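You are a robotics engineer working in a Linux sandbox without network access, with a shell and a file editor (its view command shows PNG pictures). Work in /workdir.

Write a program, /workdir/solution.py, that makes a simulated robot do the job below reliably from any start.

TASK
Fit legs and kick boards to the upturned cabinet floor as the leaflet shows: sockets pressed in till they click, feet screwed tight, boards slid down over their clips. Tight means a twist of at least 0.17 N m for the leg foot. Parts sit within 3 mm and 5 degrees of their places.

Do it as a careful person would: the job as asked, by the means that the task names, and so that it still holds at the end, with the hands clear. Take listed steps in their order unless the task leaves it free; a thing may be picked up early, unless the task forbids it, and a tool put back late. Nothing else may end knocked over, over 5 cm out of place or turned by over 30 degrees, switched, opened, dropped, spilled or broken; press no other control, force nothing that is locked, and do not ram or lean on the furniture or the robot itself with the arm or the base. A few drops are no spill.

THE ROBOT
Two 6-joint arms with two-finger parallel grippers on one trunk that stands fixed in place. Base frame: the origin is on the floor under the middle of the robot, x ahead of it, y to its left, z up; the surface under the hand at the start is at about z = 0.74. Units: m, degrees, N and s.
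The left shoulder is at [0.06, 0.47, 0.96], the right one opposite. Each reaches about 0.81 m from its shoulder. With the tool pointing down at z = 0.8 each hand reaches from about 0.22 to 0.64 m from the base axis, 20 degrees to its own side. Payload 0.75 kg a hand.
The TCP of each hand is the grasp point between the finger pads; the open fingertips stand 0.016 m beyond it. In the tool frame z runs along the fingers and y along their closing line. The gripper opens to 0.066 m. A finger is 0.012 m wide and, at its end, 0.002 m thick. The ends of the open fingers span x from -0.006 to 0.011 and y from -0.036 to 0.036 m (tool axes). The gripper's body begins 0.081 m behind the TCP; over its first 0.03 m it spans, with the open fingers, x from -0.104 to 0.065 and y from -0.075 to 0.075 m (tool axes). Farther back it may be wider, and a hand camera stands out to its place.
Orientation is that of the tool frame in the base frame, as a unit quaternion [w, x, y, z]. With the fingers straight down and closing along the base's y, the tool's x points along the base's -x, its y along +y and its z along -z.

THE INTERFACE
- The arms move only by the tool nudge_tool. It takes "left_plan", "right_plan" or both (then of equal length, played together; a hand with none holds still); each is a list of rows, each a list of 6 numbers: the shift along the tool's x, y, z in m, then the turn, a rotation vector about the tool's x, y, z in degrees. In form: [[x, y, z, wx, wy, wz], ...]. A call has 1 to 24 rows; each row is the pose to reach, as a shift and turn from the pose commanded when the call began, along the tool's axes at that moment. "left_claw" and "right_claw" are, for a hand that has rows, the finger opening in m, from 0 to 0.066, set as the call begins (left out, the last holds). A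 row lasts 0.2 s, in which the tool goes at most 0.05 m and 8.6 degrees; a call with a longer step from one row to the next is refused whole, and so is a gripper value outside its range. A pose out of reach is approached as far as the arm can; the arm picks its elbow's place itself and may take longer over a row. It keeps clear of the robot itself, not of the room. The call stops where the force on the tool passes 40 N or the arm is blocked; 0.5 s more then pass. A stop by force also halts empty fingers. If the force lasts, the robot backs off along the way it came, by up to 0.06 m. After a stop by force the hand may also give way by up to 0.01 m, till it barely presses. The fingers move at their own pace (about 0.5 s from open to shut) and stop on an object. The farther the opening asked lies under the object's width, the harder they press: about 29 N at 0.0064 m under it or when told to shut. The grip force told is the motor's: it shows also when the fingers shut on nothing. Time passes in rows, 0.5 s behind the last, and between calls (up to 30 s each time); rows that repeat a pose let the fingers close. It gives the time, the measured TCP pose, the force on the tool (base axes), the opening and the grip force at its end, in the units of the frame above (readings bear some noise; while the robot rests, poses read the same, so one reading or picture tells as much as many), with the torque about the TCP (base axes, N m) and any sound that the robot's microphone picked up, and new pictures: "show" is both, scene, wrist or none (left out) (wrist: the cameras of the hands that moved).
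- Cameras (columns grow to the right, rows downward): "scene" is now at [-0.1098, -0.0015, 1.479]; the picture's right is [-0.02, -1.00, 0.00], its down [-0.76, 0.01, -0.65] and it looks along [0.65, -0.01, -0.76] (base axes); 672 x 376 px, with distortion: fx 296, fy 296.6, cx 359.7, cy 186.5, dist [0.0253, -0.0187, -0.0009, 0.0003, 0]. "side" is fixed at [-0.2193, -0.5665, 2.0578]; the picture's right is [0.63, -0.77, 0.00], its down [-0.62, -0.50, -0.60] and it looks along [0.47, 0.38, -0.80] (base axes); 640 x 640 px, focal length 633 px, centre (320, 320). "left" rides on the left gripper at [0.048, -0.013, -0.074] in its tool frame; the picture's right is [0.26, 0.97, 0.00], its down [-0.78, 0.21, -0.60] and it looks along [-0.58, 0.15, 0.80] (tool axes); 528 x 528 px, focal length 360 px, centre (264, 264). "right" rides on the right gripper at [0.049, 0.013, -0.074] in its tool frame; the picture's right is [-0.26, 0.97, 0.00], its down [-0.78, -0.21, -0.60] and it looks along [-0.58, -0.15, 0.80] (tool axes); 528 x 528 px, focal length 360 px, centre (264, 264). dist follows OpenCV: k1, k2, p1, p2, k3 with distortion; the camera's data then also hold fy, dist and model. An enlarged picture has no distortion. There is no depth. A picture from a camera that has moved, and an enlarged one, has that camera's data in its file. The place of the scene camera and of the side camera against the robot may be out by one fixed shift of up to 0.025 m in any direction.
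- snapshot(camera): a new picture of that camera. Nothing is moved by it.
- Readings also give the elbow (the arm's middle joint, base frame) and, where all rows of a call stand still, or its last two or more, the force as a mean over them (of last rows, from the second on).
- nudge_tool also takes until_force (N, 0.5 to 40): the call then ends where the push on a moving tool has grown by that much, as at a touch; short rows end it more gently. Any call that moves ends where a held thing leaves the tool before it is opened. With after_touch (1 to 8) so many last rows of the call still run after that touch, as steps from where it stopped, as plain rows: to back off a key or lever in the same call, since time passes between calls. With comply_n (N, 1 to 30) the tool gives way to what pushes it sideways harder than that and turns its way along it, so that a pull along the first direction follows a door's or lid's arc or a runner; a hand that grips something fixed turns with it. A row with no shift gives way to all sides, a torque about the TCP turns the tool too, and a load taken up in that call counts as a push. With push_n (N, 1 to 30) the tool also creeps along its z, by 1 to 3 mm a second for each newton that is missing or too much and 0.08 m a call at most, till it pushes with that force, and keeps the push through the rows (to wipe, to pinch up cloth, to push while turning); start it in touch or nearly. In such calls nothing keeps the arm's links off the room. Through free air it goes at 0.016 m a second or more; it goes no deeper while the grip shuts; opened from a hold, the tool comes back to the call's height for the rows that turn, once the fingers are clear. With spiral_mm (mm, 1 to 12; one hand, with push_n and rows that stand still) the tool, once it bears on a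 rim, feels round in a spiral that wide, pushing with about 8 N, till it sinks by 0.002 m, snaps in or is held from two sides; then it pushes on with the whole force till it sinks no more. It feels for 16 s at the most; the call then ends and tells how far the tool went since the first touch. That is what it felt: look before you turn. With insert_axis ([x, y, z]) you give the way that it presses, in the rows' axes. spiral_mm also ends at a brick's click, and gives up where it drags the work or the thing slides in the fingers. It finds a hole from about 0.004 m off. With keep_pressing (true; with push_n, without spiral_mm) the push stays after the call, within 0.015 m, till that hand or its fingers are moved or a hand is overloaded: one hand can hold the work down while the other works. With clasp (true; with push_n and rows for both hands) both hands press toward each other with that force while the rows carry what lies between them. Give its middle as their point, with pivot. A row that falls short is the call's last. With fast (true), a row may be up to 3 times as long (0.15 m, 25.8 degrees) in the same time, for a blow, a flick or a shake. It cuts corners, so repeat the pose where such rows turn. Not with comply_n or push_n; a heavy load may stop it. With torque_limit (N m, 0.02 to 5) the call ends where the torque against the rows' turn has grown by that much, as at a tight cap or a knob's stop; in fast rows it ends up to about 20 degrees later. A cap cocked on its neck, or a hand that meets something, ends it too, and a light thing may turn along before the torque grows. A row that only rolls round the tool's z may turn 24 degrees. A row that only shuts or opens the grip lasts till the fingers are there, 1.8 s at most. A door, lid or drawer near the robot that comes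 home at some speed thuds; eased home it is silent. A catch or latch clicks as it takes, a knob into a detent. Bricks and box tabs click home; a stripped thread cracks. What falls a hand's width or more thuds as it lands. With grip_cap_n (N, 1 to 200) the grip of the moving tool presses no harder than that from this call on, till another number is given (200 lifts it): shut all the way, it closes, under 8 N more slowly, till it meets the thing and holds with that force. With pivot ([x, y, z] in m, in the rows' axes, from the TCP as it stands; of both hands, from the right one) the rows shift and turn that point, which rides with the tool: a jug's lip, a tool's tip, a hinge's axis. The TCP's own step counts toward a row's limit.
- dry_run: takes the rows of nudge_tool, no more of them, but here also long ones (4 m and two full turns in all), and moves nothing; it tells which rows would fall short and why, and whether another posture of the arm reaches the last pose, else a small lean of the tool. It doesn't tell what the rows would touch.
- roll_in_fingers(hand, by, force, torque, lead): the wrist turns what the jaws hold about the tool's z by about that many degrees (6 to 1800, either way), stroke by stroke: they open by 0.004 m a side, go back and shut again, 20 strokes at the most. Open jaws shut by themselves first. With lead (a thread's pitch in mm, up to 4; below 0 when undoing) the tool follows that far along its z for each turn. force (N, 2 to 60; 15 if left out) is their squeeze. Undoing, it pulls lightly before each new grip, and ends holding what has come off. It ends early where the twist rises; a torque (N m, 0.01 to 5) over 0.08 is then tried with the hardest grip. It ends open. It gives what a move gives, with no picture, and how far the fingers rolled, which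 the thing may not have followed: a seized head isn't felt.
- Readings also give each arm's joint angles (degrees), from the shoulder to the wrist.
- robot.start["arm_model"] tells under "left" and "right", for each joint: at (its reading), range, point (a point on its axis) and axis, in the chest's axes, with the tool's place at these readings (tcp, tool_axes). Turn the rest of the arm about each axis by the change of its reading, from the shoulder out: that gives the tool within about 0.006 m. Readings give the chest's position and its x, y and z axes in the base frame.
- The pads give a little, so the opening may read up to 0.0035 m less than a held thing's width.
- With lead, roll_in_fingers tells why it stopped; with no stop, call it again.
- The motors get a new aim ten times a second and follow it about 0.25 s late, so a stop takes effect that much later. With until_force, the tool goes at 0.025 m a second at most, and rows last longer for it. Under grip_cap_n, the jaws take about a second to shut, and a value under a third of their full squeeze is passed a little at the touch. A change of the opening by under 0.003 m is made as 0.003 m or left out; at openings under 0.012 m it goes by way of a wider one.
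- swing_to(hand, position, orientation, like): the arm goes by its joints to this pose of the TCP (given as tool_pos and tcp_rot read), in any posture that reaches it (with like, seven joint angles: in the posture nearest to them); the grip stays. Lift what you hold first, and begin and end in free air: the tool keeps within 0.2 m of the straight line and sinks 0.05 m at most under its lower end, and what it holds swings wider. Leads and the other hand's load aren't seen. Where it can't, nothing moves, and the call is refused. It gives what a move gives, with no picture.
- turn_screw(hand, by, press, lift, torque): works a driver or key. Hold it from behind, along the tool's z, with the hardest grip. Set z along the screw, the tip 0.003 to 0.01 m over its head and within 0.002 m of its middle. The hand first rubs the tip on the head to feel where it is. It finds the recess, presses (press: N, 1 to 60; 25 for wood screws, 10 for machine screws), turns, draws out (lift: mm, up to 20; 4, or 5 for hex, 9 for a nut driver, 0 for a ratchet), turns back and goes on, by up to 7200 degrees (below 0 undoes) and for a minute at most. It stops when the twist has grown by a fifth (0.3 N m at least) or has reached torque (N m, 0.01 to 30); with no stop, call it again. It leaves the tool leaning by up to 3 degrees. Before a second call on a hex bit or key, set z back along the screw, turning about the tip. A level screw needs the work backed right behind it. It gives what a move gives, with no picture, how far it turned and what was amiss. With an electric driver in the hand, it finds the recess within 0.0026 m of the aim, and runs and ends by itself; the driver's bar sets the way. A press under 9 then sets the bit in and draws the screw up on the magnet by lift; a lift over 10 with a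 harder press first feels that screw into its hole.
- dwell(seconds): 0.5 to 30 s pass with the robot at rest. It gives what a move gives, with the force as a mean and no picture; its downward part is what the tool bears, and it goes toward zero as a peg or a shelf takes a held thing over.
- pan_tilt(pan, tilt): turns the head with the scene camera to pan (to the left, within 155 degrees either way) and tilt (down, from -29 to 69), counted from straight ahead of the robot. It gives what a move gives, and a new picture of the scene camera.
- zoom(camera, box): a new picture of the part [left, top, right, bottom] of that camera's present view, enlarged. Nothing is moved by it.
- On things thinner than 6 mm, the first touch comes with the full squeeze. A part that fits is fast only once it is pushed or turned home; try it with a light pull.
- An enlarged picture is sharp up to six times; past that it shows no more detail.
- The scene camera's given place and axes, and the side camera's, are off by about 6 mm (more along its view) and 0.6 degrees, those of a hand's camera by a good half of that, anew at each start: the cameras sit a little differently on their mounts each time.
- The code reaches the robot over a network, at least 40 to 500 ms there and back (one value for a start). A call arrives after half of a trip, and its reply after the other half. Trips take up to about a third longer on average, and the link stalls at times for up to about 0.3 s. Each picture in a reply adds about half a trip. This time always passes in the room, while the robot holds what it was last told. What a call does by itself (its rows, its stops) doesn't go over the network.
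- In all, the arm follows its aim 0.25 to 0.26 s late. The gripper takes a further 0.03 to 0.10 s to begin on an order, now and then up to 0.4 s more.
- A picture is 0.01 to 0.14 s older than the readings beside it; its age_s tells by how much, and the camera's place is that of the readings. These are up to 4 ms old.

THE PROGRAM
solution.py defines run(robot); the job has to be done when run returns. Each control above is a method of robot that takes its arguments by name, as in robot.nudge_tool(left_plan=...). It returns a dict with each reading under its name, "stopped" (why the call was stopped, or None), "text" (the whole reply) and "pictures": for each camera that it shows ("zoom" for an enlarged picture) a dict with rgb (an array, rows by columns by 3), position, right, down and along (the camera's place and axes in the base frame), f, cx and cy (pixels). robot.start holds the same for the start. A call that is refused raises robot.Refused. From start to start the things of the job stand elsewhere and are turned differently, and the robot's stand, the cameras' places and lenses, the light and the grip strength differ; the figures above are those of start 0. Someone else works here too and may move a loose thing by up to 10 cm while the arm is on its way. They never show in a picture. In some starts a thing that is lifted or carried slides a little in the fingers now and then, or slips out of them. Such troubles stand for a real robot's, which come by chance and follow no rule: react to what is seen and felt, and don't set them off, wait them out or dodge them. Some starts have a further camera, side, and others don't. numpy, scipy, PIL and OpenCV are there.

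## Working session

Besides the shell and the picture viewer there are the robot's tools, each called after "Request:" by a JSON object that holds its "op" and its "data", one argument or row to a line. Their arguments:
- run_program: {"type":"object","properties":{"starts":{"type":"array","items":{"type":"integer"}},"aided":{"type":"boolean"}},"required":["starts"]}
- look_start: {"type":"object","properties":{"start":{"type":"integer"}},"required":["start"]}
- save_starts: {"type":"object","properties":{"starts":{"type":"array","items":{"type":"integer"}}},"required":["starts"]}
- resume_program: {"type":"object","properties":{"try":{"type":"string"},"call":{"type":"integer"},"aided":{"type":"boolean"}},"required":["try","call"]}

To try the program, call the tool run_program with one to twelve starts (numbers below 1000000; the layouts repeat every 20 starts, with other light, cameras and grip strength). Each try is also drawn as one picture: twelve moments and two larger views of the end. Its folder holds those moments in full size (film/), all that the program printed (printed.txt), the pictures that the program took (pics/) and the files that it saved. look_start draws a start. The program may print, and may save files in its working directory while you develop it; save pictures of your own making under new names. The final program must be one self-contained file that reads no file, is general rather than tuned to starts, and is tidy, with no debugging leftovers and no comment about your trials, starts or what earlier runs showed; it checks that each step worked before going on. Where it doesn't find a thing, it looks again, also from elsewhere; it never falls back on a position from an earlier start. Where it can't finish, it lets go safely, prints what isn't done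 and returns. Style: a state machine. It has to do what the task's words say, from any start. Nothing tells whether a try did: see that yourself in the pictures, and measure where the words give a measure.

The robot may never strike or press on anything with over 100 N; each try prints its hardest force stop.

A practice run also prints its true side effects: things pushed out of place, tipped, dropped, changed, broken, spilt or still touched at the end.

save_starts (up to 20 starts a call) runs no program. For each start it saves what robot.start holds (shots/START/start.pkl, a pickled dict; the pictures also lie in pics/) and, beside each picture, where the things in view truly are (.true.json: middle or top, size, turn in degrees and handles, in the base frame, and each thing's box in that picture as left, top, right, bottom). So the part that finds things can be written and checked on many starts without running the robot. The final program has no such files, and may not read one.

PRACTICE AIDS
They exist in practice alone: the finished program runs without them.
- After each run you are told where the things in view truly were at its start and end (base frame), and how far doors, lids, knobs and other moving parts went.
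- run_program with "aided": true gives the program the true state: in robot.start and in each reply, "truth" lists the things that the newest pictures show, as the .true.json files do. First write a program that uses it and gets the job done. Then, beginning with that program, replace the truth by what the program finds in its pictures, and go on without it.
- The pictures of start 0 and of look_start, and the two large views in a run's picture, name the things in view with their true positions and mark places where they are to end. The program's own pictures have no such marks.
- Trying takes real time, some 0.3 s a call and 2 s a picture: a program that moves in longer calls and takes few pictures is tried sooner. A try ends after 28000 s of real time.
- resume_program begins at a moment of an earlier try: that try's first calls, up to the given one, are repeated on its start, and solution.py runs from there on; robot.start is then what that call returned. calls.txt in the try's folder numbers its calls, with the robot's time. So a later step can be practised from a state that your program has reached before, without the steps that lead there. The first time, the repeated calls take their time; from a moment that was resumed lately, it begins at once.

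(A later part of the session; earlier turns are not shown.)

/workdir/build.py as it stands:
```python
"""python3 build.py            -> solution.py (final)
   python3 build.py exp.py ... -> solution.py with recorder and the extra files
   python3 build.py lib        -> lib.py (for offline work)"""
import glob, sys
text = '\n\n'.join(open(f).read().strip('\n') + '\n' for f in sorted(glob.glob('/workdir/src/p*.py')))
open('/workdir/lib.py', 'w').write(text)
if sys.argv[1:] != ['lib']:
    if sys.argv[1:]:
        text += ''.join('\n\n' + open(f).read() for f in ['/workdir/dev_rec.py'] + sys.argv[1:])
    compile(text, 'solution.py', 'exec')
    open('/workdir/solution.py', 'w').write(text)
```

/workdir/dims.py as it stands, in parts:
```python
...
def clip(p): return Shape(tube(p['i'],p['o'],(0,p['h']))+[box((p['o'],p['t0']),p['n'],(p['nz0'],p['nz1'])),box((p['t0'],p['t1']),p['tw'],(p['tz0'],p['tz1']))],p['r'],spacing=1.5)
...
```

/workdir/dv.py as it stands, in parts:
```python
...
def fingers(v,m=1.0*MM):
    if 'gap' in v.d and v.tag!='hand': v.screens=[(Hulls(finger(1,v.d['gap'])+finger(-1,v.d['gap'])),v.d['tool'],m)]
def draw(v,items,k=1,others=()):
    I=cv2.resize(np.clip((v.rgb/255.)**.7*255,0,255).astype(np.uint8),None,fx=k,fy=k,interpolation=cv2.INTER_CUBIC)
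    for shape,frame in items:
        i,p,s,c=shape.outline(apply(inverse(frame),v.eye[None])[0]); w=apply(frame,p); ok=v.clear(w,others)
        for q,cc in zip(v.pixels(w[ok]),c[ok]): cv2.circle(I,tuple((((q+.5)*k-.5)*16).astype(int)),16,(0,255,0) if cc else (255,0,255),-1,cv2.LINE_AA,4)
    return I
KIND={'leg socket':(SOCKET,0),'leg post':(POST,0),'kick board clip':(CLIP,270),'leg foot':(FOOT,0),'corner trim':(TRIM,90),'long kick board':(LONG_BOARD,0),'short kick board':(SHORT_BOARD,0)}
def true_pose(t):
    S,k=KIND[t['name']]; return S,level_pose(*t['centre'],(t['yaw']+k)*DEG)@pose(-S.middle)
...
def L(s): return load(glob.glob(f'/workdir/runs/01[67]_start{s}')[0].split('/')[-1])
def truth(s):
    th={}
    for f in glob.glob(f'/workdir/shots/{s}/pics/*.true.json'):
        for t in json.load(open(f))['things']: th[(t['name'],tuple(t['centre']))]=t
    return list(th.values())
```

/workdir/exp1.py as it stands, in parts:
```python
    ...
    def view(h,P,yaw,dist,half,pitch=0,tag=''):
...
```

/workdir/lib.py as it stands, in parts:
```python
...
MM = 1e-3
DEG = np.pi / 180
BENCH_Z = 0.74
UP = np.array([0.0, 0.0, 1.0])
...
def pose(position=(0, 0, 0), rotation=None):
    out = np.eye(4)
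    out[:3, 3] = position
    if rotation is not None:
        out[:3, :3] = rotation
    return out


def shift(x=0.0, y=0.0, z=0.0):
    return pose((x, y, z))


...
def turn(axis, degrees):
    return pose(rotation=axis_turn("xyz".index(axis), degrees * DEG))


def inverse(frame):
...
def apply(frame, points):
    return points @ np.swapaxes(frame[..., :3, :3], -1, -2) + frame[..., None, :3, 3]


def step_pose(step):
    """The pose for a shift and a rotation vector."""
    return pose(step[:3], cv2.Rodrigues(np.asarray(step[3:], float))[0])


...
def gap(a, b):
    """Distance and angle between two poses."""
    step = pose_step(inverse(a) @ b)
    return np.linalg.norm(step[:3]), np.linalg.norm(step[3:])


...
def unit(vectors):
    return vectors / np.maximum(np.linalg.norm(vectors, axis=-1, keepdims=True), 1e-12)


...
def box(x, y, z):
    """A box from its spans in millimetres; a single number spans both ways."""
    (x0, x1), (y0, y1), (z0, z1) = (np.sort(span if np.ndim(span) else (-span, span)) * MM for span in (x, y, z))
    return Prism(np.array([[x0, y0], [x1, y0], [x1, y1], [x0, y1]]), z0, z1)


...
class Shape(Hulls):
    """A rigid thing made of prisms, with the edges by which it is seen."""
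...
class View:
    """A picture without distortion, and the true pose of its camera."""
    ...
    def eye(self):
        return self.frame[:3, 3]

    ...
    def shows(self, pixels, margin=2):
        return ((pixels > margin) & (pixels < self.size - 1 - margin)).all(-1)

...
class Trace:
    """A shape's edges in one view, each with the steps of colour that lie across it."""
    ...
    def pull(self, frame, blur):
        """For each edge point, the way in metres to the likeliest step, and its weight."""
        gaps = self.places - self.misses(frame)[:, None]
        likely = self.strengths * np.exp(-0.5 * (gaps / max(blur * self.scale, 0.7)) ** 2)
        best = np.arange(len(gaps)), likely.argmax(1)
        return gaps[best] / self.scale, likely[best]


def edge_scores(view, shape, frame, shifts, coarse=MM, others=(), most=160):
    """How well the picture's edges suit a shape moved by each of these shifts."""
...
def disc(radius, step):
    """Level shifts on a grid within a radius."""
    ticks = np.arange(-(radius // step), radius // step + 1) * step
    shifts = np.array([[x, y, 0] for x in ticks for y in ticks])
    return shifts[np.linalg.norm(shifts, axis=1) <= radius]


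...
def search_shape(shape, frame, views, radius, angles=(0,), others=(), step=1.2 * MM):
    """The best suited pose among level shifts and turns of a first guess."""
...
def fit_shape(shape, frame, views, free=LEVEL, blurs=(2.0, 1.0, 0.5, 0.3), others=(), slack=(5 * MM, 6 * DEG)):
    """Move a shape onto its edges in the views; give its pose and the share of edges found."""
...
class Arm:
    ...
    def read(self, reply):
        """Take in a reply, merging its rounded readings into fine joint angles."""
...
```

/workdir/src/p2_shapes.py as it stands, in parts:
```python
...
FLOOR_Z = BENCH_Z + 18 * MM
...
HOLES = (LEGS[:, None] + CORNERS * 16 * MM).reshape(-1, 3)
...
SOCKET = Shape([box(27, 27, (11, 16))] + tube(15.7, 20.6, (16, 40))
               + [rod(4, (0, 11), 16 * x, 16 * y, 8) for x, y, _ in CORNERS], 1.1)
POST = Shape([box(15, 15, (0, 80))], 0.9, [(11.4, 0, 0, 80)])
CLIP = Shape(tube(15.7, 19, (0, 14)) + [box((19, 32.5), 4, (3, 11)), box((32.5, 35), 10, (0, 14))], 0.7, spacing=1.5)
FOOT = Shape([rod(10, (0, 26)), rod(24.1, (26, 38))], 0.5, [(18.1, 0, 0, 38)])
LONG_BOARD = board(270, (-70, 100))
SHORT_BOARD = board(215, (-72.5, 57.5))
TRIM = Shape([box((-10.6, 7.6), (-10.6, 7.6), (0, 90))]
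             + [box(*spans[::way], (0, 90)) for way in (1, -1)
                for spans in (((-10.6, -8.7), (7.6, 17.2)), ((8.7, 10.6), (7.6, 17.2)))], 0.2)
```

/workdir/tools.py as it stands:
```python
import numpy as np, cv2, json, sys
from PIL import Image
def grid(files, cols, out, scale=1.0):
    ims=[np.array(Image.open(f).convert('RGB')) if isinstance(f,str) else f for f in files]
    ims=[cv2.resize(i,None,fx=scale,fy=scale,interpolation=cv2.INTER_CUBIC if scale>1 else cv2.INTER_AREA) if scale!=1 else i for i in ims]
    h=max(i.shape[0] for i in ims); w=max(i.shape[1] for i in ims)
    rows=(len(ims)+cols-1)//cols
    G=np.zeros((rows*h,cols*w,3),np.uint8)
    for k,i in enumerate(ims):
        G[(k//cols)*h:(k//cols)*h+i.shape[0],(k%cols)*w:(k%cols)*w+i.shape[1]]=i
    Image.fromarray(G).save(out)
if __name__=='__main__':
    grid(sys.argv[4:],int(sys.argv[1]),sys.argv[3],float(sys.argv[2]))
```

View /workdir/tmp/a.png

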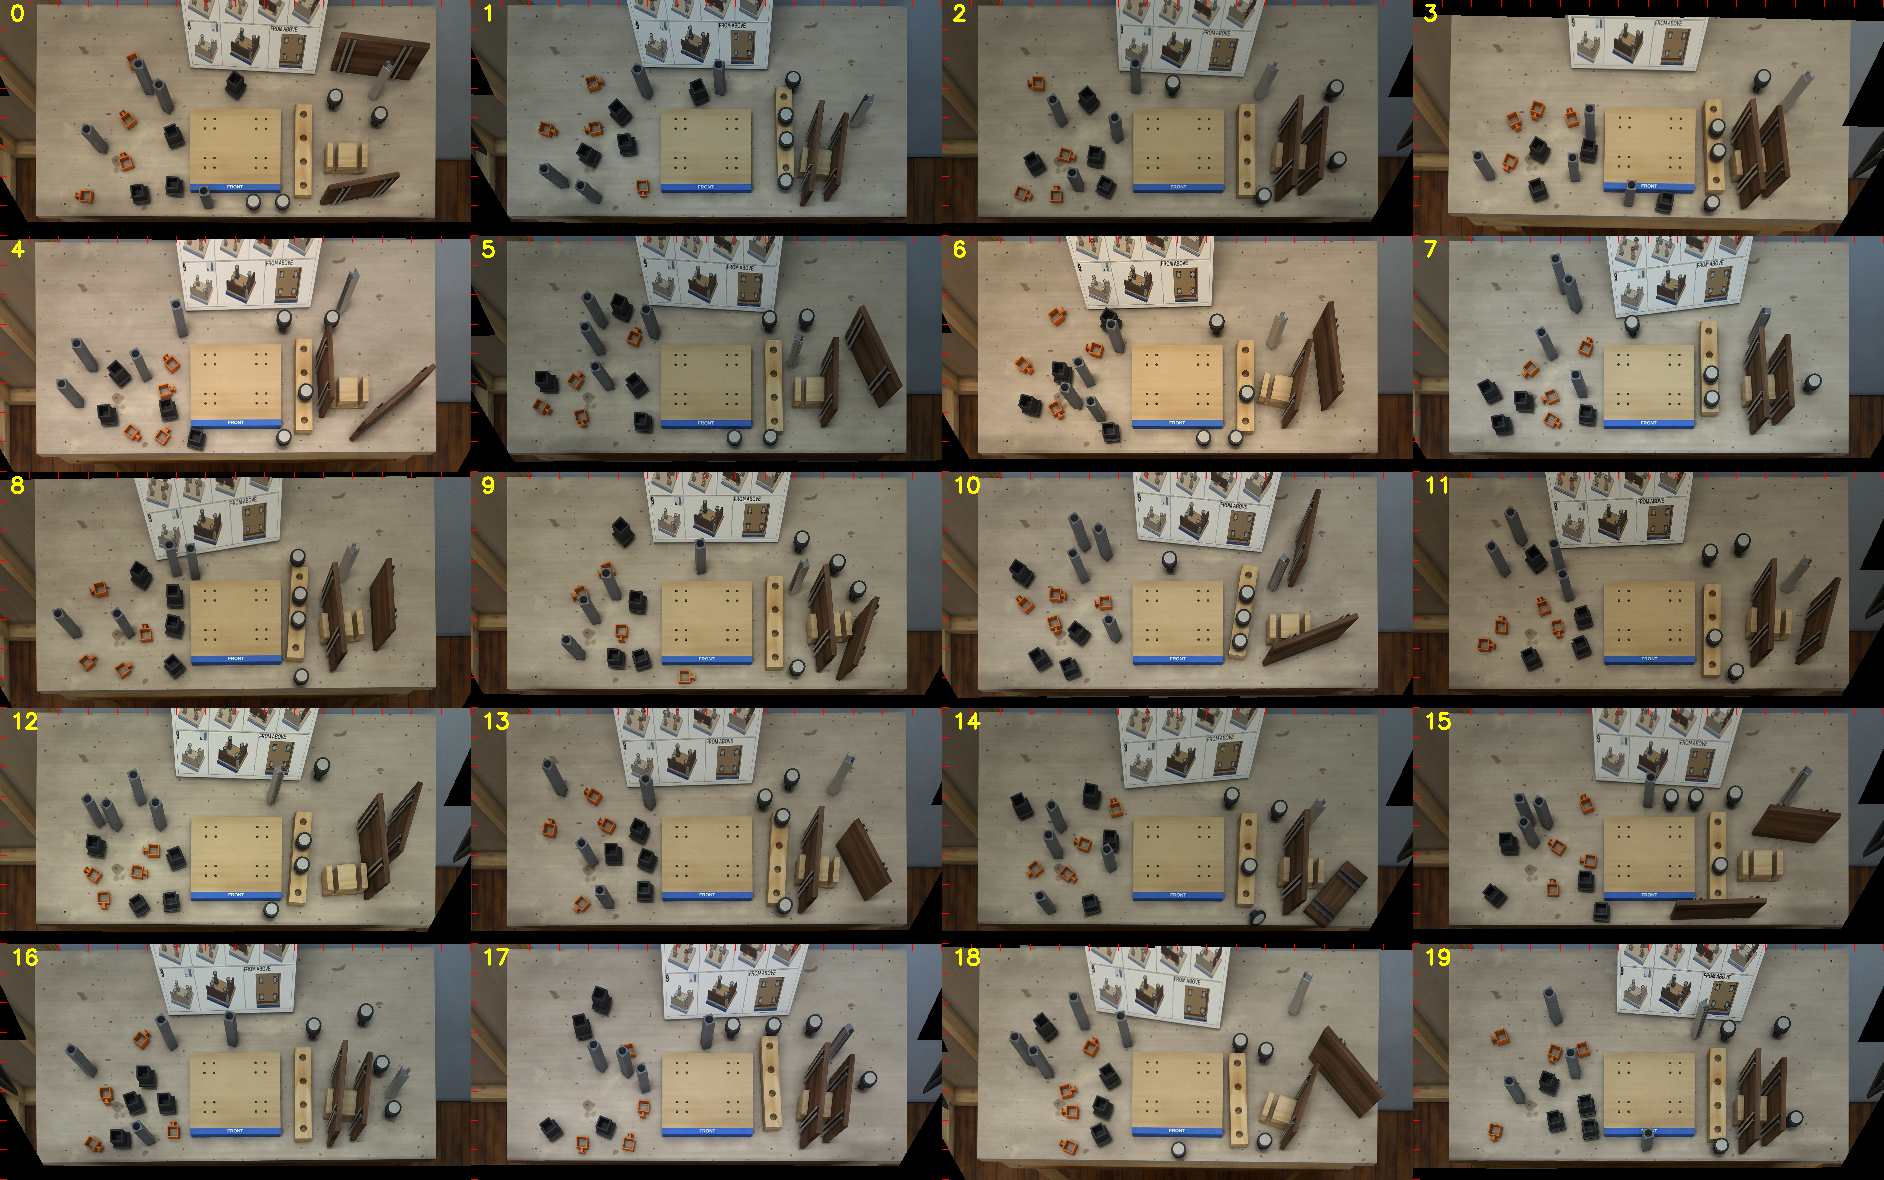

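```bash
cd /workdir; cat > fixdims.py <<'E'
from dv import *
from scipy.optimize import minimize
def fitdims(make,p0,cases,steps,rounds=3):
    p=np.array(p0,float)
    for r in range(rounds):
        S=make(p)
        for c in cases:
            if r==0: c[0],_=search_shape(S,c[0],c[1],.03,np.arange(-8,9,1.5),step=2.5*MM)
            c[0],sh=fit_shape(S,c[0],c[1],blurs=(3,2,1,.5))
        for k in range(len(p)):
            ds=np.linspace(-4,4,9)*steps[k]/(1+r); sc=[]
            for d in ds:
                q=p.copy(); q[k]+=d; S=make(q); sc.append(np.mean([edge_scores(v,S,c[0],np.zeros((1,3)),1.2*MM,most=600)[0] for c in cases for v in c[1]]))
            p[k]+=ds[np.argmax(sc)]
        print(p,round(max(sc),2))
    return p
def views(s,idx):
    V,c=L(s); out=[V[k] for k in idx]
    for v in out: fingers(v,3*MM)
    return out,c['floor']
strip=lambda p:Shape([box(p[0],p[1],(0,p[2]))],.5,[(p[3],k*p[4],0,p[2]) for k in(-1.5,-.5,.5,1.5)],4)
cases=[]
for s in(0,2,9,16):
    V,f=views(s,(2,12,14)); cases.append([f@shift(-.02,-.225,-.018),V])
p=fitdims(strip,(150,24,22,12,76),cases,(2,1,1.5,.5,1),4); ims=[draw(v,[(strip(p),cases[0][0])]) for v in cases[0][1][::2]]
rack=lambda p:Shape([box(p[0],p[1],(0,8))]+[box(p[0],y,(8,p[2])) for y in((-p[1],-38-p[3]),38-p[3],(38+p[3],p[1]))],.5,spacing=4)
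cases=[]
for s,x,y in((0,-.04,-.37),(15,-.04,-.37),(12,-.09,-.365)):
    V,f=views(s,(2,14)); cases.append([f@shift(x,y,-.018),V])
p=fitdims(rack,(35,65,35,9),cases,(2,2,2,.5),4); ims+=[draw(v,[(rack(p),cases[0][0])]) for v in cases[0][1]]
fl=lambda p:Shape([box((-p[0],p[1]),p[2],(-18,0))],.5,spacing=4)
for s in (0,2,5):
    V,f=views(s,(2,1,5,6)); 
    for k,ds in enumerate([(155,115,150)]*3):
        sc=[]
        for d in np.arange(-3,3.1,.5):
            q=np.array(ds,float); q[k]+=d; sc.append(np.mean([edge_scores(v,fl(q),f,np.zeros((1,3)),.8*MM,most=600)[0] for v in V]))
        print(s,k,np.arange(-3,3.1,.5)[np.argmax(sc)],end='; ')
V,c=L(14); ims+=[V[12].rgb,V[9].rgb]
grid(ims,2,'tmp/a.png',1)
E
python3 fixdims.py
```

```text
[150.  24.  22.  10.  78.] 0.39
[150.    24.    22.75   9.    77.5 ] 0.4
[150.    24.    22.75   9.17  77.83] 0.4
[150.    24.25  22.75   9.54  77.83] 0.4
[35.  65.  35.   8.5] 0.5
[35.  65.  35.   8.5] 0.5
[35.  65.  35.   8.5] 0.5
[35.  65.  35.5  8.5] 0.5
0 0 0.0; 0 1 0.0; 0 2 0.0; 2 0 0.0; 2 1 0.0; 2 2 0.0; 5 0 0.5; 5 1 0.0; 5 2 0.0; 
```

View /workdir/tmp/a.png

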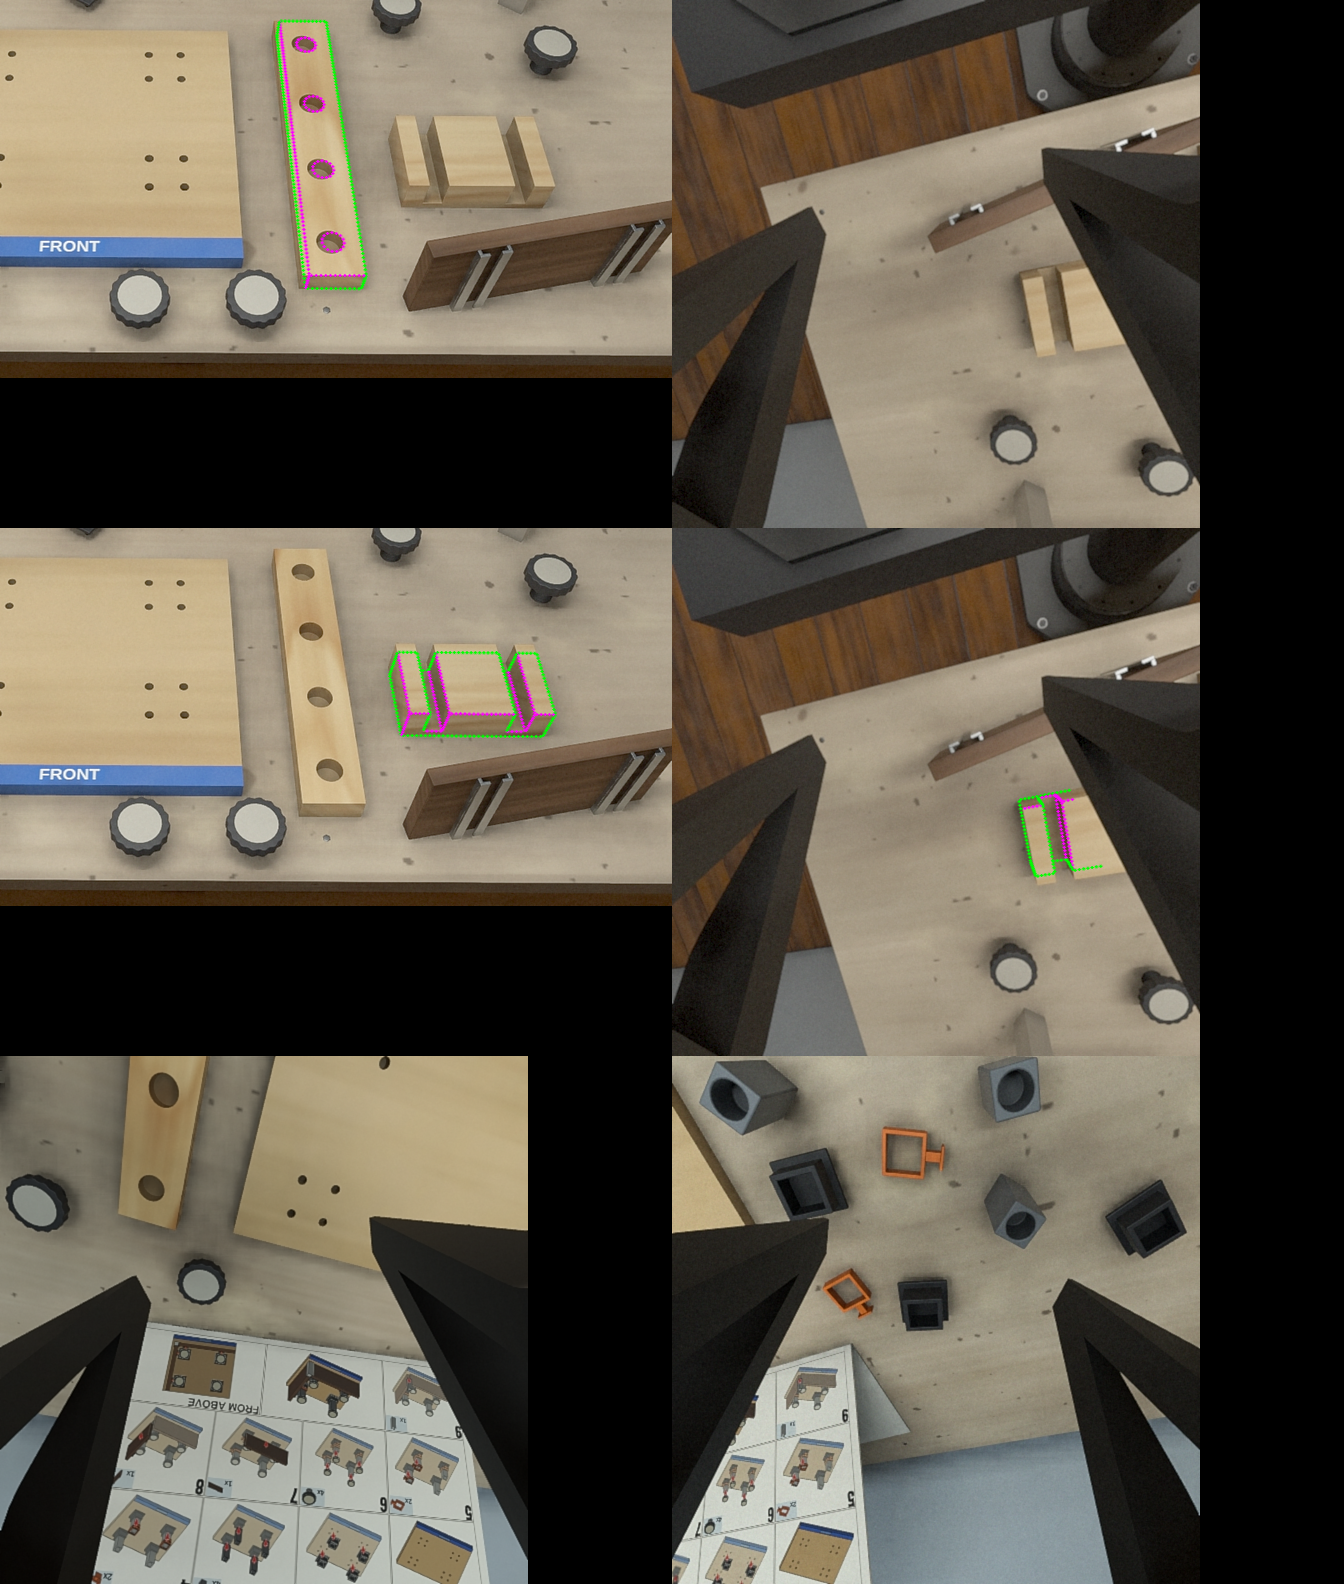

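```bash
cd /workdir
cat > tmp/t.py <<'E'
import sys; sys.path.insert(0,'/workdir')
exec(open('/workdir/fixdims.py').read().split("strip=lambda")[0])
strip=lambda p:Shape([box(p[0],p[1],(0,p[2]))],.5,[(p[3],k*p[4],0,p[2]) for k in(-1.5,-.5,.5,1.5)],4)
cases=[]
for s in(0,2,9,16):
    V,f=views(s,(2,12,14)); cases.append([f@shift(-.02,-.225,-.018),V])
p=fitdims(strip,(150,25,20,12,76),cases,(1,.5,.5,.3,.5),3); print([mmdeg for mmdeg in p])
rack=lambda p:Shape([box(p[0],p[1],(0,8))]+[box(p[0],y,(8,p[2])) for y in((-p[1],-38-p[3]),38-p[3],(38+p[3],p[1]))],.5,spacing=4)
cases=[]
for s,x,y in((0,-.04,-.37),(15,-.04,-.37),(12,-.09,-.365)):
    V,f=views(s,(2,14)); cases.append([f@shift(x,y,-.018),V])
p=fitdims(rack,(40,65,35,8.5),cases,(1,1,1,.5),3)
for s in (0,9,14):
    V,f=views(s,(5,6,8,9,12)); out=[]
    for lean in (10,15,20,25):
      for w in (200,205,210,215):
        S=Shape([box((0,2),w,(0,300))],0,spacing=6); best=(-1,)
        for yaw in np.arange(-9,9,1.):
            sh=disc(.09,.003); sh=sh[abs(sh[:,0])<.03]; F=f@shift(.265,0,-.018)@turn('z',yaw)@turn('y',lean)
            sc=np.mean([edge_scores(v,S,F,sh,.003) for v in V],0); best=max(best,(round(sc.max(),2),yaw,*sh[sc.argmax()].round(3)))
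        out.append((best,lean,w))
    print([(np.array(b),l,w) for b,l,w in sorted(out)[-3:]])
E
python3 tmp/t.py
```

```text
[150.   25.5  21.   10.8  77.5] 0.41
[150.    26.    21.5   11.25  77.75] 0.45
[150.    26.33  21.83  11.35  77.75] 0.48
[np.float64(150.0), np.float64(26.333333333333332), np.float64(21.833333333333332), np.float64(11.35), np.float64(77.75)]
[40.  65.  35.   8.5] 0.6
[40.  65.  35.5  8.5] 0.6
[40.  65.  35.5  8.5] 0.6
[(array([ 0.54, -3.  , -0.  , -0.05,  0.  ]), 25, 205), (array([ 0.58, -3.  , -0.  , -0.06,  0.  ]), 20, 210), (array([ 0.66, -3.  , -0.  , -0.06,  0.  ]), 25, 210)]
[(array([ 0.57,  0.  ,  0.  , -0.03,  0.  ]), 15, 210), (array([ 0.61,  0.  , -0.  , -0.03,  0.  ]), 20, 210), (array([ 0.68,  0.  , -0.  , -0.03,  0.  ]), 25, 210)]
[(array([ 0.62,  5.  , -0.02, -0.02,  0.  ]), 20, 205), (array([ 0.65,  5.  , -0.02, -0.02,  0.  ]), 25, 205), (array([ 0.67,  5.  , -0.02, -0.03,  0.  ]), 25, 210)]
```

```bash
cd /workdir
python3 - <<'E'
import re
p='/workdir/src/p2_shapes.py'; s=open(p).read()
s+='''
PANEL = Shape([box((-155, 115), 150, (-18, 0))], 0.5, [(4.7, x / MM, y / MM, 0) for x, y, _ in HOLES], 4.0)
STRIP = Shape([box(150, 26.5, (0, 22))], 0.5, [(11.5, 78 * k, 0, 22) for k in (-1.5, -0.5, 0.5, 1.5)], 4.0)
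RACK = Shape([box(40, 65, (0, 8))] + [box(40, y, (8, 35)) for y in ((-65, -46.5), 29.5, (46.5, 65))], 0.5, spacing=4.0)
CARD = Shape([box((0, 2), 210, (0, 290))], spacing=6.0)
'''
open(p,'w').write(s)
E
cat > src/p6_things.py <<'E'
# ---------------------------------------------------------------- things

def resting(shape, down):
    """A shape's pose when it lies at the origin on the face that looks this way."""
    planes = ConvexHull(shape.corners).equations
    plane = planes[(planes[:, :3] @ down).argmax()]
    frame = pose(rotation=Rotation.align_vectors(-UP, plane[:3])[0].as_matrix())
    return shift(*-(frame[:2, :3] @ shape.middle), -plane[3]) @ frame


@dataclass(eq=False)
class Kind:
    """A sort of thing: its tint is a span of brightness and one of warmth, both against the bench's."""
    name: str
    shape: Shape
    count: int
    tint: tuple
    downs: tuple = ()
    twins: tuple = (np.eye(4),)

    def __post_init__(self):
        shape = self.shape
        self.rests = [resting(shape, down) for down in ((0, 0, -1), *self.downs)]
        points = np.random.default_rng(0).uniform(shape.low, shape.high, (3000, 3))
        self.filling = points[shape.distance(points) < -0.8 * MM][:90]


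def turns(count):
    return tuple(turn("z", 360 * k / count) for k in range(count))


def flipped(shape, axis):
    return pose(UP * shape.high[2]) @ step_pose(np.r_[0, 0, 0, np.pi * unit(np.array(axis, float))])


WOOD, WALNUT = (-0.6, 0.7, 0.09, 0.5), (-1.7, -0.3, 0.1, 0.52)
BOARD_DOWNS = (0, -1, 0), (0, 1, 0), (0, 0, 1)
SOCKETS = Kind("socket", SOCKET, 4, (-4, -0.65, -0.5, -0.02), ((1, 0, 0.26), (0, 0, 1)), turns(4))
POSTS = Kind("post", POST, 4, (-1.5, -0.2, -0.45, -0.08), ((1, 0, 0), (0, 0, 1)), turns(4))
CLIPS = Kind("clip", CLIP, 4, (-1.6, 0.5, 0.55, 3), ((0, 1, 0), (-1, 0, 0)), (np.eye(4), flipped(CLIP, (1, 0, 0))))
FEET = Kind("foot", FOOT, 4, (-4, 1, -0.5, -0.09), ((1, 0, -0.54), (0, 0, 1)), turns(16))
LONG_BOARDS = Kind("long board", LONG_BOARD, 1, WALNUT, BOARD_DOWNS)
SHORT_BOARDS = Kind("short board", SHORT_BOARD, 1, WALNUT, BOARD_DOWNS)
TRIMS = Kind("corner trim", TRIM, 1, (-0.9, -0.08, -0.35, 0.03), ((-1, 0, 0), (1, 0, 0), (1, 1, 0)),
             (np.eye(4), flipped(TRIM, (1, 1, 0))))
STRIPS = Kind("strip", STRIP, 1, WOOD, (), turns(2))
RACKS = Kind("rack", RACK, 1, WOOD, (), turns(2))
PANELS = Kind("floor", PANEL, 1, WOOD)
CARDS = Kind("leaflet", CARD, 1, WOOD)
PARTS = LONG_BOARDS, SHORT_BOARDS, POSTS, FEET, SOCKETS, CLIPS, TRIMS
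BENCH = np.array([[-0.24, -0.68], [0.42, 0.68]])


@dataclass(eq=False)
class Thing:
    kind: Kind
    frame: np.ndarray
    seat: np.ndarray = None
    score: float = 1.0

    @property
    def middle(self):
        return apply(self.frame, self.kind.shape.middle[None])[0]

    @property
    def corners(self):
        return apply(self.frame, self.kind.shape.corners)

    def distance(self, points):
        return self.kind.shape.distance(apply(inverse(self.frame), points))

    def covers(self, points, margin=0.0):
        """Whether points lie over this thing's base."""
        local, shape = apply(inverse(self.frame), points)[..., :2], self.kind.shape
        return ((local > shape.low[:2] - margin) & (local < shape.high[:2] + margin)).all(-1)


def screens(things, around=None, margin=1.5 * MM):
    """These things as what may hide another; with a thing given, only its neighbours."""
    return [(thing.kind.shape, thing.frame, margin) for thing in things if around is None or thing is not around
            and np.linalg.norm(thing.middle - around.middle) < thing.kind.shape.radius + around.kind.shape.radius + 0.1]


class Finder:
    """Finds things in one view by their tints and their edges."""

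    def __init__(self, view, world):
        self.view, self.world = view, world
        self.shrink = max(1, round(1.6 * MM * view.focal / (view.eye[2] - BENCH_Z) * 0.75))
        ticks = [np.arange(*span, 4 * MM) for span in world.bench.T]
        self.grid = np.stack(np.meshgrid(*ticks, [BENCH_Z]), -1).reshape(-1, 3)
        self.grid = self.grid[view.shows(view.pixels(self.grid))]
        small = cv2.resize(view.shades, None, fx=1 / self.shrink, fy=1 / self.shrink, interpolation=cv2.INTER_AREA)
        self.unseen = np.zeros(small.shape[:2], np.uint8)
        for hulls, frame, margin in view.screens:
            self.paint(self.unseen, hulls, frame, 2 * margin)
        bare = self.grid[self.sample(self.hidden(), self.grid) == 0]
        small = small - np.median(self.sample(small, bare), 0)
        self.brightness, self.warmth = small.mean(2), small[..., 0] - small[..., 2]

    def pixels(self, points):
        return (self.view.pixels(points) + 0.5) / self.shrink - 0.5

    def sample(self, image, points):
        x, y = np.moveaxis(np.clip(self.pixels(points).round(), 0, np.array(image.shape[1::-1]) - 1).astype(int), -1, 0)
        return image[y, x]

    def paint(self, mask, hulls, frame, margin):
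        for cloud in hulls.clouds:
            cloud = apply(frame, cloud)
            depth = ((cloud - self.view.eye) @ self.view.frame[:3, 2]).clip(0.02)
            outline = cv2.convexHull(self.pixels(cloud).clip(-5000, 5000).round().astype(np.int32))
            cv2.fillConvexPoly(mask, outline, 1)
            cv2.polylines(mask, [outline], True, 1, 1 + int(2 * margin * self.view.focal / depth.mean() / self.shrink))

    def hidden(self, but=None, kinds=None):
        """The pixels that the hand or a known thing takes up."""
        mask = self.unseen.copy()
        mask[[0, -1]] = mask[:, [0, -1]] = 1
        for thing in self.world.things:
            if thing is not but and (kinds is None or thing.kind in kinds):
                self.paint(mask, thing.kind.shape, thing.frame, 1.5 * MM)
        return mask

    def tinted(self, tint):
        return np.clip(0.5 + np.minimum.reduce([(self.brightness - tint[0]) / 0.2, (tint[1] - self.brightness) / 0.2,
                                                (self.warmth - tint[2]) / 0.08, (tint[3] - self.warmth) / 0.08]), 0, 1)

    def evidence(self, kind, but=None):
        """For each pixel, from 1 where it has the kind's tint to -1; 0 where it is taken."""
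        return (2 * self.tinted(kind.tint) - 1) * (1 - self.hidden(but, PARTS + (kind,) if kind in PARTS else None))

    def guesses(self, kind, rest, count):
        """The likeliest poses of a kind by its tint alone, best first."""
        evidence, shape = self.evidence(kind).astype(np.float32), kind.shape
        places = self.grid + UP * self.world.support(kind, self.grid)[:, None]
        near = cv2.dilate(cv2.blur(evidence, (3, 3)), np.ones((17, 17), np.uint8))
        places = places[self.sample(near, places + apply(rest, shape.middle[None])) > 0.3]
        places = places[::len(places) // 12000 + 1]
        reach = np.linalg.norm(apply(rest, shape.corners)[:, :2], axis=1).max()
        span = 360 / len([twin for twin in kind.twins if np.allclose(twin[:3, :3] @ rest[2, :3], rest[2, :3])])
        angles = np.linspace(0, span, round(span * DEG * reach / (7 * MM)), endpoint=False)
        fills = np.array([self.sample(evidence, places[:, None] + apply(turn("z", angle) @ rest, kind.filling[:60])).mean(1)
                          for angle in angles]).reshape(len(angles), -1)
        best = fills.max(0)
        while count and len(best) and best.max() > 0.12:
            index, count = best.argmax(), count - 1
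            if reach > 0.05:
                ways = angles[fills[:, index].argmax()] + np.add.outer([0, 180][:1 + (span > 180)], np.arange(-4, 5)).ravel()
            else:
                ways = np.arange(0, span, 2.5 * MM / reach / DEG)
            yield pose(places[index]) @ rest, ways
            best[np.linalg.norm(places - places[index], axis=1) < 0.018] = 0

    def rate(self, thing):
        """How well a thing's edges and tint show at its place, and how much of it is in sight."""
        shape, others = thing.kind.shape, screens(self.world.things, thing)
        trace = Trace(self.view, shape, thing.frame, 1.5 * MM, others)
        whole = len(shape.outline(apply(inverse(thing.frame), self.view.eye[None])[0])[0])
        if len(trace.index) < 12:
            return 0.0, 0.0
        edges = np.average(trace.pull(thing.frame, 0.5 * MM)[1], weights=np.where(trace.contour, 1.0, 0.5))
        evidence = self.sample(self.evidence(thing.kind, thing), apply(thing.frame, thing.kind.filling))
        return edges * np.clip(0.5 + evidence.sum() / (abs(evidence).sum() + 8), 0, 1), len(trace.index) / whole

    def candidates(self, kind, rests, count):
        for rest in rests:
            for frame, ways in self.guesses(kind, rest, count):
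                thing = Thing(kind, frame)
                others = screens(self.world.things, thing)
                frame = search_shape(kind.shape, frame, [self.view], 11 * MM, ways, others, 1.5 * MM)[0]
                thing.frame = fit_shape(kind.shape, frame, [self.view], blurs=(1.5, 0.8, 0.5), others=others)[0]
                score, sight = self.rate(thing)
                thing.score = score * min(1.0, 0.4 + sight)
                yield thing

    def add(self, kind, least, lying):
        """Put the best suited things of a kind into the world, up to their number."""
        missing = self.world.missing(kind)
        if missing:
            found = self.candidates(kind, kind.rests if lying else kind.rests[:1], missing + 5)
            for thing in sorted(found, key=lambda one: -one.score):
                if thing.score > least and self.world.missing(kind) and not self.world.overlaps(thing):
                    self.world.things.append(thing)

    def add_card(self):
        shifts = disc(0.16, 3 * MM)
        shifts = shifts[abs(shifts[:, 0]) < 0.05]
        frames = [self.world.floor @ shift(0.265, 0, BENCH_Z - FLOOR_Z) @ turn("z", angle) @ turn("y", 25)
                  for angle in range(-15, 16)]
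        scores = np.array([edge_scores(self.view, CARD, frame, shifts, 3 * MM) for frame in frames])
        which, where = np.unravel_index(scores.argmax(), scores.shape)
        self.world.things.append(Thing(CARDS, pose(shifts[where]) @ frames[which]))


class World:
    """What is known to be on the bench."""

    def __init__(self, floor):
        self.panel = Thing(PANELS, floor)
        self.things, self.bench = [self.panel], BENCH + floor[:2, 3]

    @property
    def floor(self):
        return self.panel.frame

    def all(self, *kinds):
        return [thing for thing in self.things if thing.kind in kinds]

    def missing(self, kind):
        return kind.count - len(self.all(kind))

    def support(self, kind, points):
        """How far above the bench a thing of this kind stands at these points."""
        heights = np.zeros(len(points))
        for holder, kinds, height in ((PANELS, PARTS, FLOOR_Z - BENCH_Z), (STRIPS, (FEET,), 8 * MM),
                                      (RACKS, (LONG_BOARDS, SHORT_BOARDS), 8 * MM)):
            for thing in self.all(holder) if kind in kinds else ():
                heights[thing.covers(points)] = height
        return heights

    def overlaps(self, thing):
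        points = apply(thing.frame, thing.kind.filling)
        rivals = self.all(*PARTS) if thing.kind in PARTS else self.things
        return any((other.distance(points) < 3 * MM).mean() > 0.08 for other in rivals if other is not thing)
E
cat > det.py <<'E'
from dv import *
import sys,time
def mosaic(V,c):
    lens=dict(rgb=np.zeros((800,2300,3),np.uint8),f=1000.,cx=1150.,cy=430.); m=View(lens,c['whole'])
    K=lambda v:np.array([[v.focal,0,v.centre[0]],[0,v.focal,v.centre[1]],[0,0,1]])
    for v in V:
        if v.tag=='tile': cv2.warpPerspective(v.rgb,K(m)@m.frame[:3,:3].T@v.frame[:3,:3]@np.linalg.inv(K(v)),(2300,800),m.rgb,cv2.INTER_LINEAR,cv2.BORDER_TRANSPARENT)
    return m
def survey(s):
    V,c=L(s); m=mosaic(V,c); W=World(c['floor']); F=Finder(m,W); F.add_card()
    for least,lying in((.5,False),(.4,True),(.25,True)):
        for k in PARTS[:2]+(STRIPS,RACKS)+PARTS[2:]: F.add(k,least,lying)
    return W,m,F
if __name__=='__main__':
  for s in map(int,sys.argv[1:]):
    t0=time.time(); W,m,F=survey(s); T=truth(s); out=[]
    for th in W.things[2:]:
        same=[true_pose(t)[1] for t in T if KIND[t['name']][0] is th.kind.shape]; e=''
        if same and th.kind is not FEET:
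            d,a=min(((np.linalg.norm(apply(f,th.kind.shape.middle[None])[0]-th.middle)/MM,min(gap(f@w,th.frame)[1] for w in th.kind.twins)/DEG) for f in same))
            if d>9 or a>4: e=f'!!{d:.0f}mm{a:.0f}d'
        out.append(f'{th.kind.name[:2]}{th.score*100:.0f}{e}'+('' if th.frame[2,2]>.99 else 'L'))
    print(s,f'{time.time()-t0:.0f}s',' '.join(out),'MISSING',[k.name for k in PARTS+(STRIPS,RACKS) if W.missing(k)],flush=True)
    cv2.imwrite(f'tmp/det{s}.jpg',draw(m,[(t.kind.shape,t.frame) for t in W.things])[...,::-1])
    pickle.dump([(t.kind.name,t.frame) for t in W.things],open(f'tmp/world{s}.pkl','wb'))
E
python3 build.py lib; export OMP_NUM_THREADS=1 OPENBLAS_NUM_THREADS=1; (python3 det.py 0 1 2 > tmp/o1 2>&1 & python3 det.py 14 6 17 > tmp/o2 2>&1; wait); cat tmp/o1 tmp/o2
```

```text
0 49s lo58!!4mm180d st60 ra79 po71 po71 po70 fo82 so76 so74 so72 so69 cl70 cl70 cl67 cl54 sh60!!3mm180dL po32!!811mm90dL fo84 fo38L fo31L co31!!53mm90dL MISSING []
1 32s lo60!!12mm180d sh61!!9mm0d ra73 po84 po81 po75 po72 fo78 fo68 so74 so69 so69 so69 cl79 cl73 cl71 cl67 st51 fo33 co40!!41mm92dL MISSING ['foot']
2 68s st56 po77 po74 so72 so72 so67 so64 cl67 cl64 cl59 cl59 co61 lo60!!15mm180dL ra41 po79 sh39!!71mm180dL po29!!857mm90dL fo36L fo35L fo28L MISSING ['foot']
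14 60s st55 po81 po81 po75 po72 so79 so74 so66 so64 cl72 cl69 cl67 cl62 lo52!!17mm180dL sh67!!4mm90dL ra73 co44!!288mm100dL fo32L MISSING ['foot']
6 63s lo73 st55 po82 po73 so80 so74 so73 so68 cl76 cl72 cl69 cl67 po85!!1mm180dL ra37 po31!!899mm91dL fo38L fo26L co27!!362mm104dL MISSING ['short board', 'foot']
17 76s st56 po81 po75 po74 po73 so75 so73 so66 so63 cl73 cl71 cl71 cl59 sh46!!67mm180dL co47!!302mm91dL lo34!!1053mm180dL ra40 fo36L fo29L fo25L MISSING ['foot']
```

```bash
cd /workdir; python3 -c "
from tools import *
grid([np.array(Image.open(f'tmp/det{s}.jpg'))[80:800,900:2200] for s in (2,17)],1,'tmp/a.png',1)"
```

```text
(no output)
```

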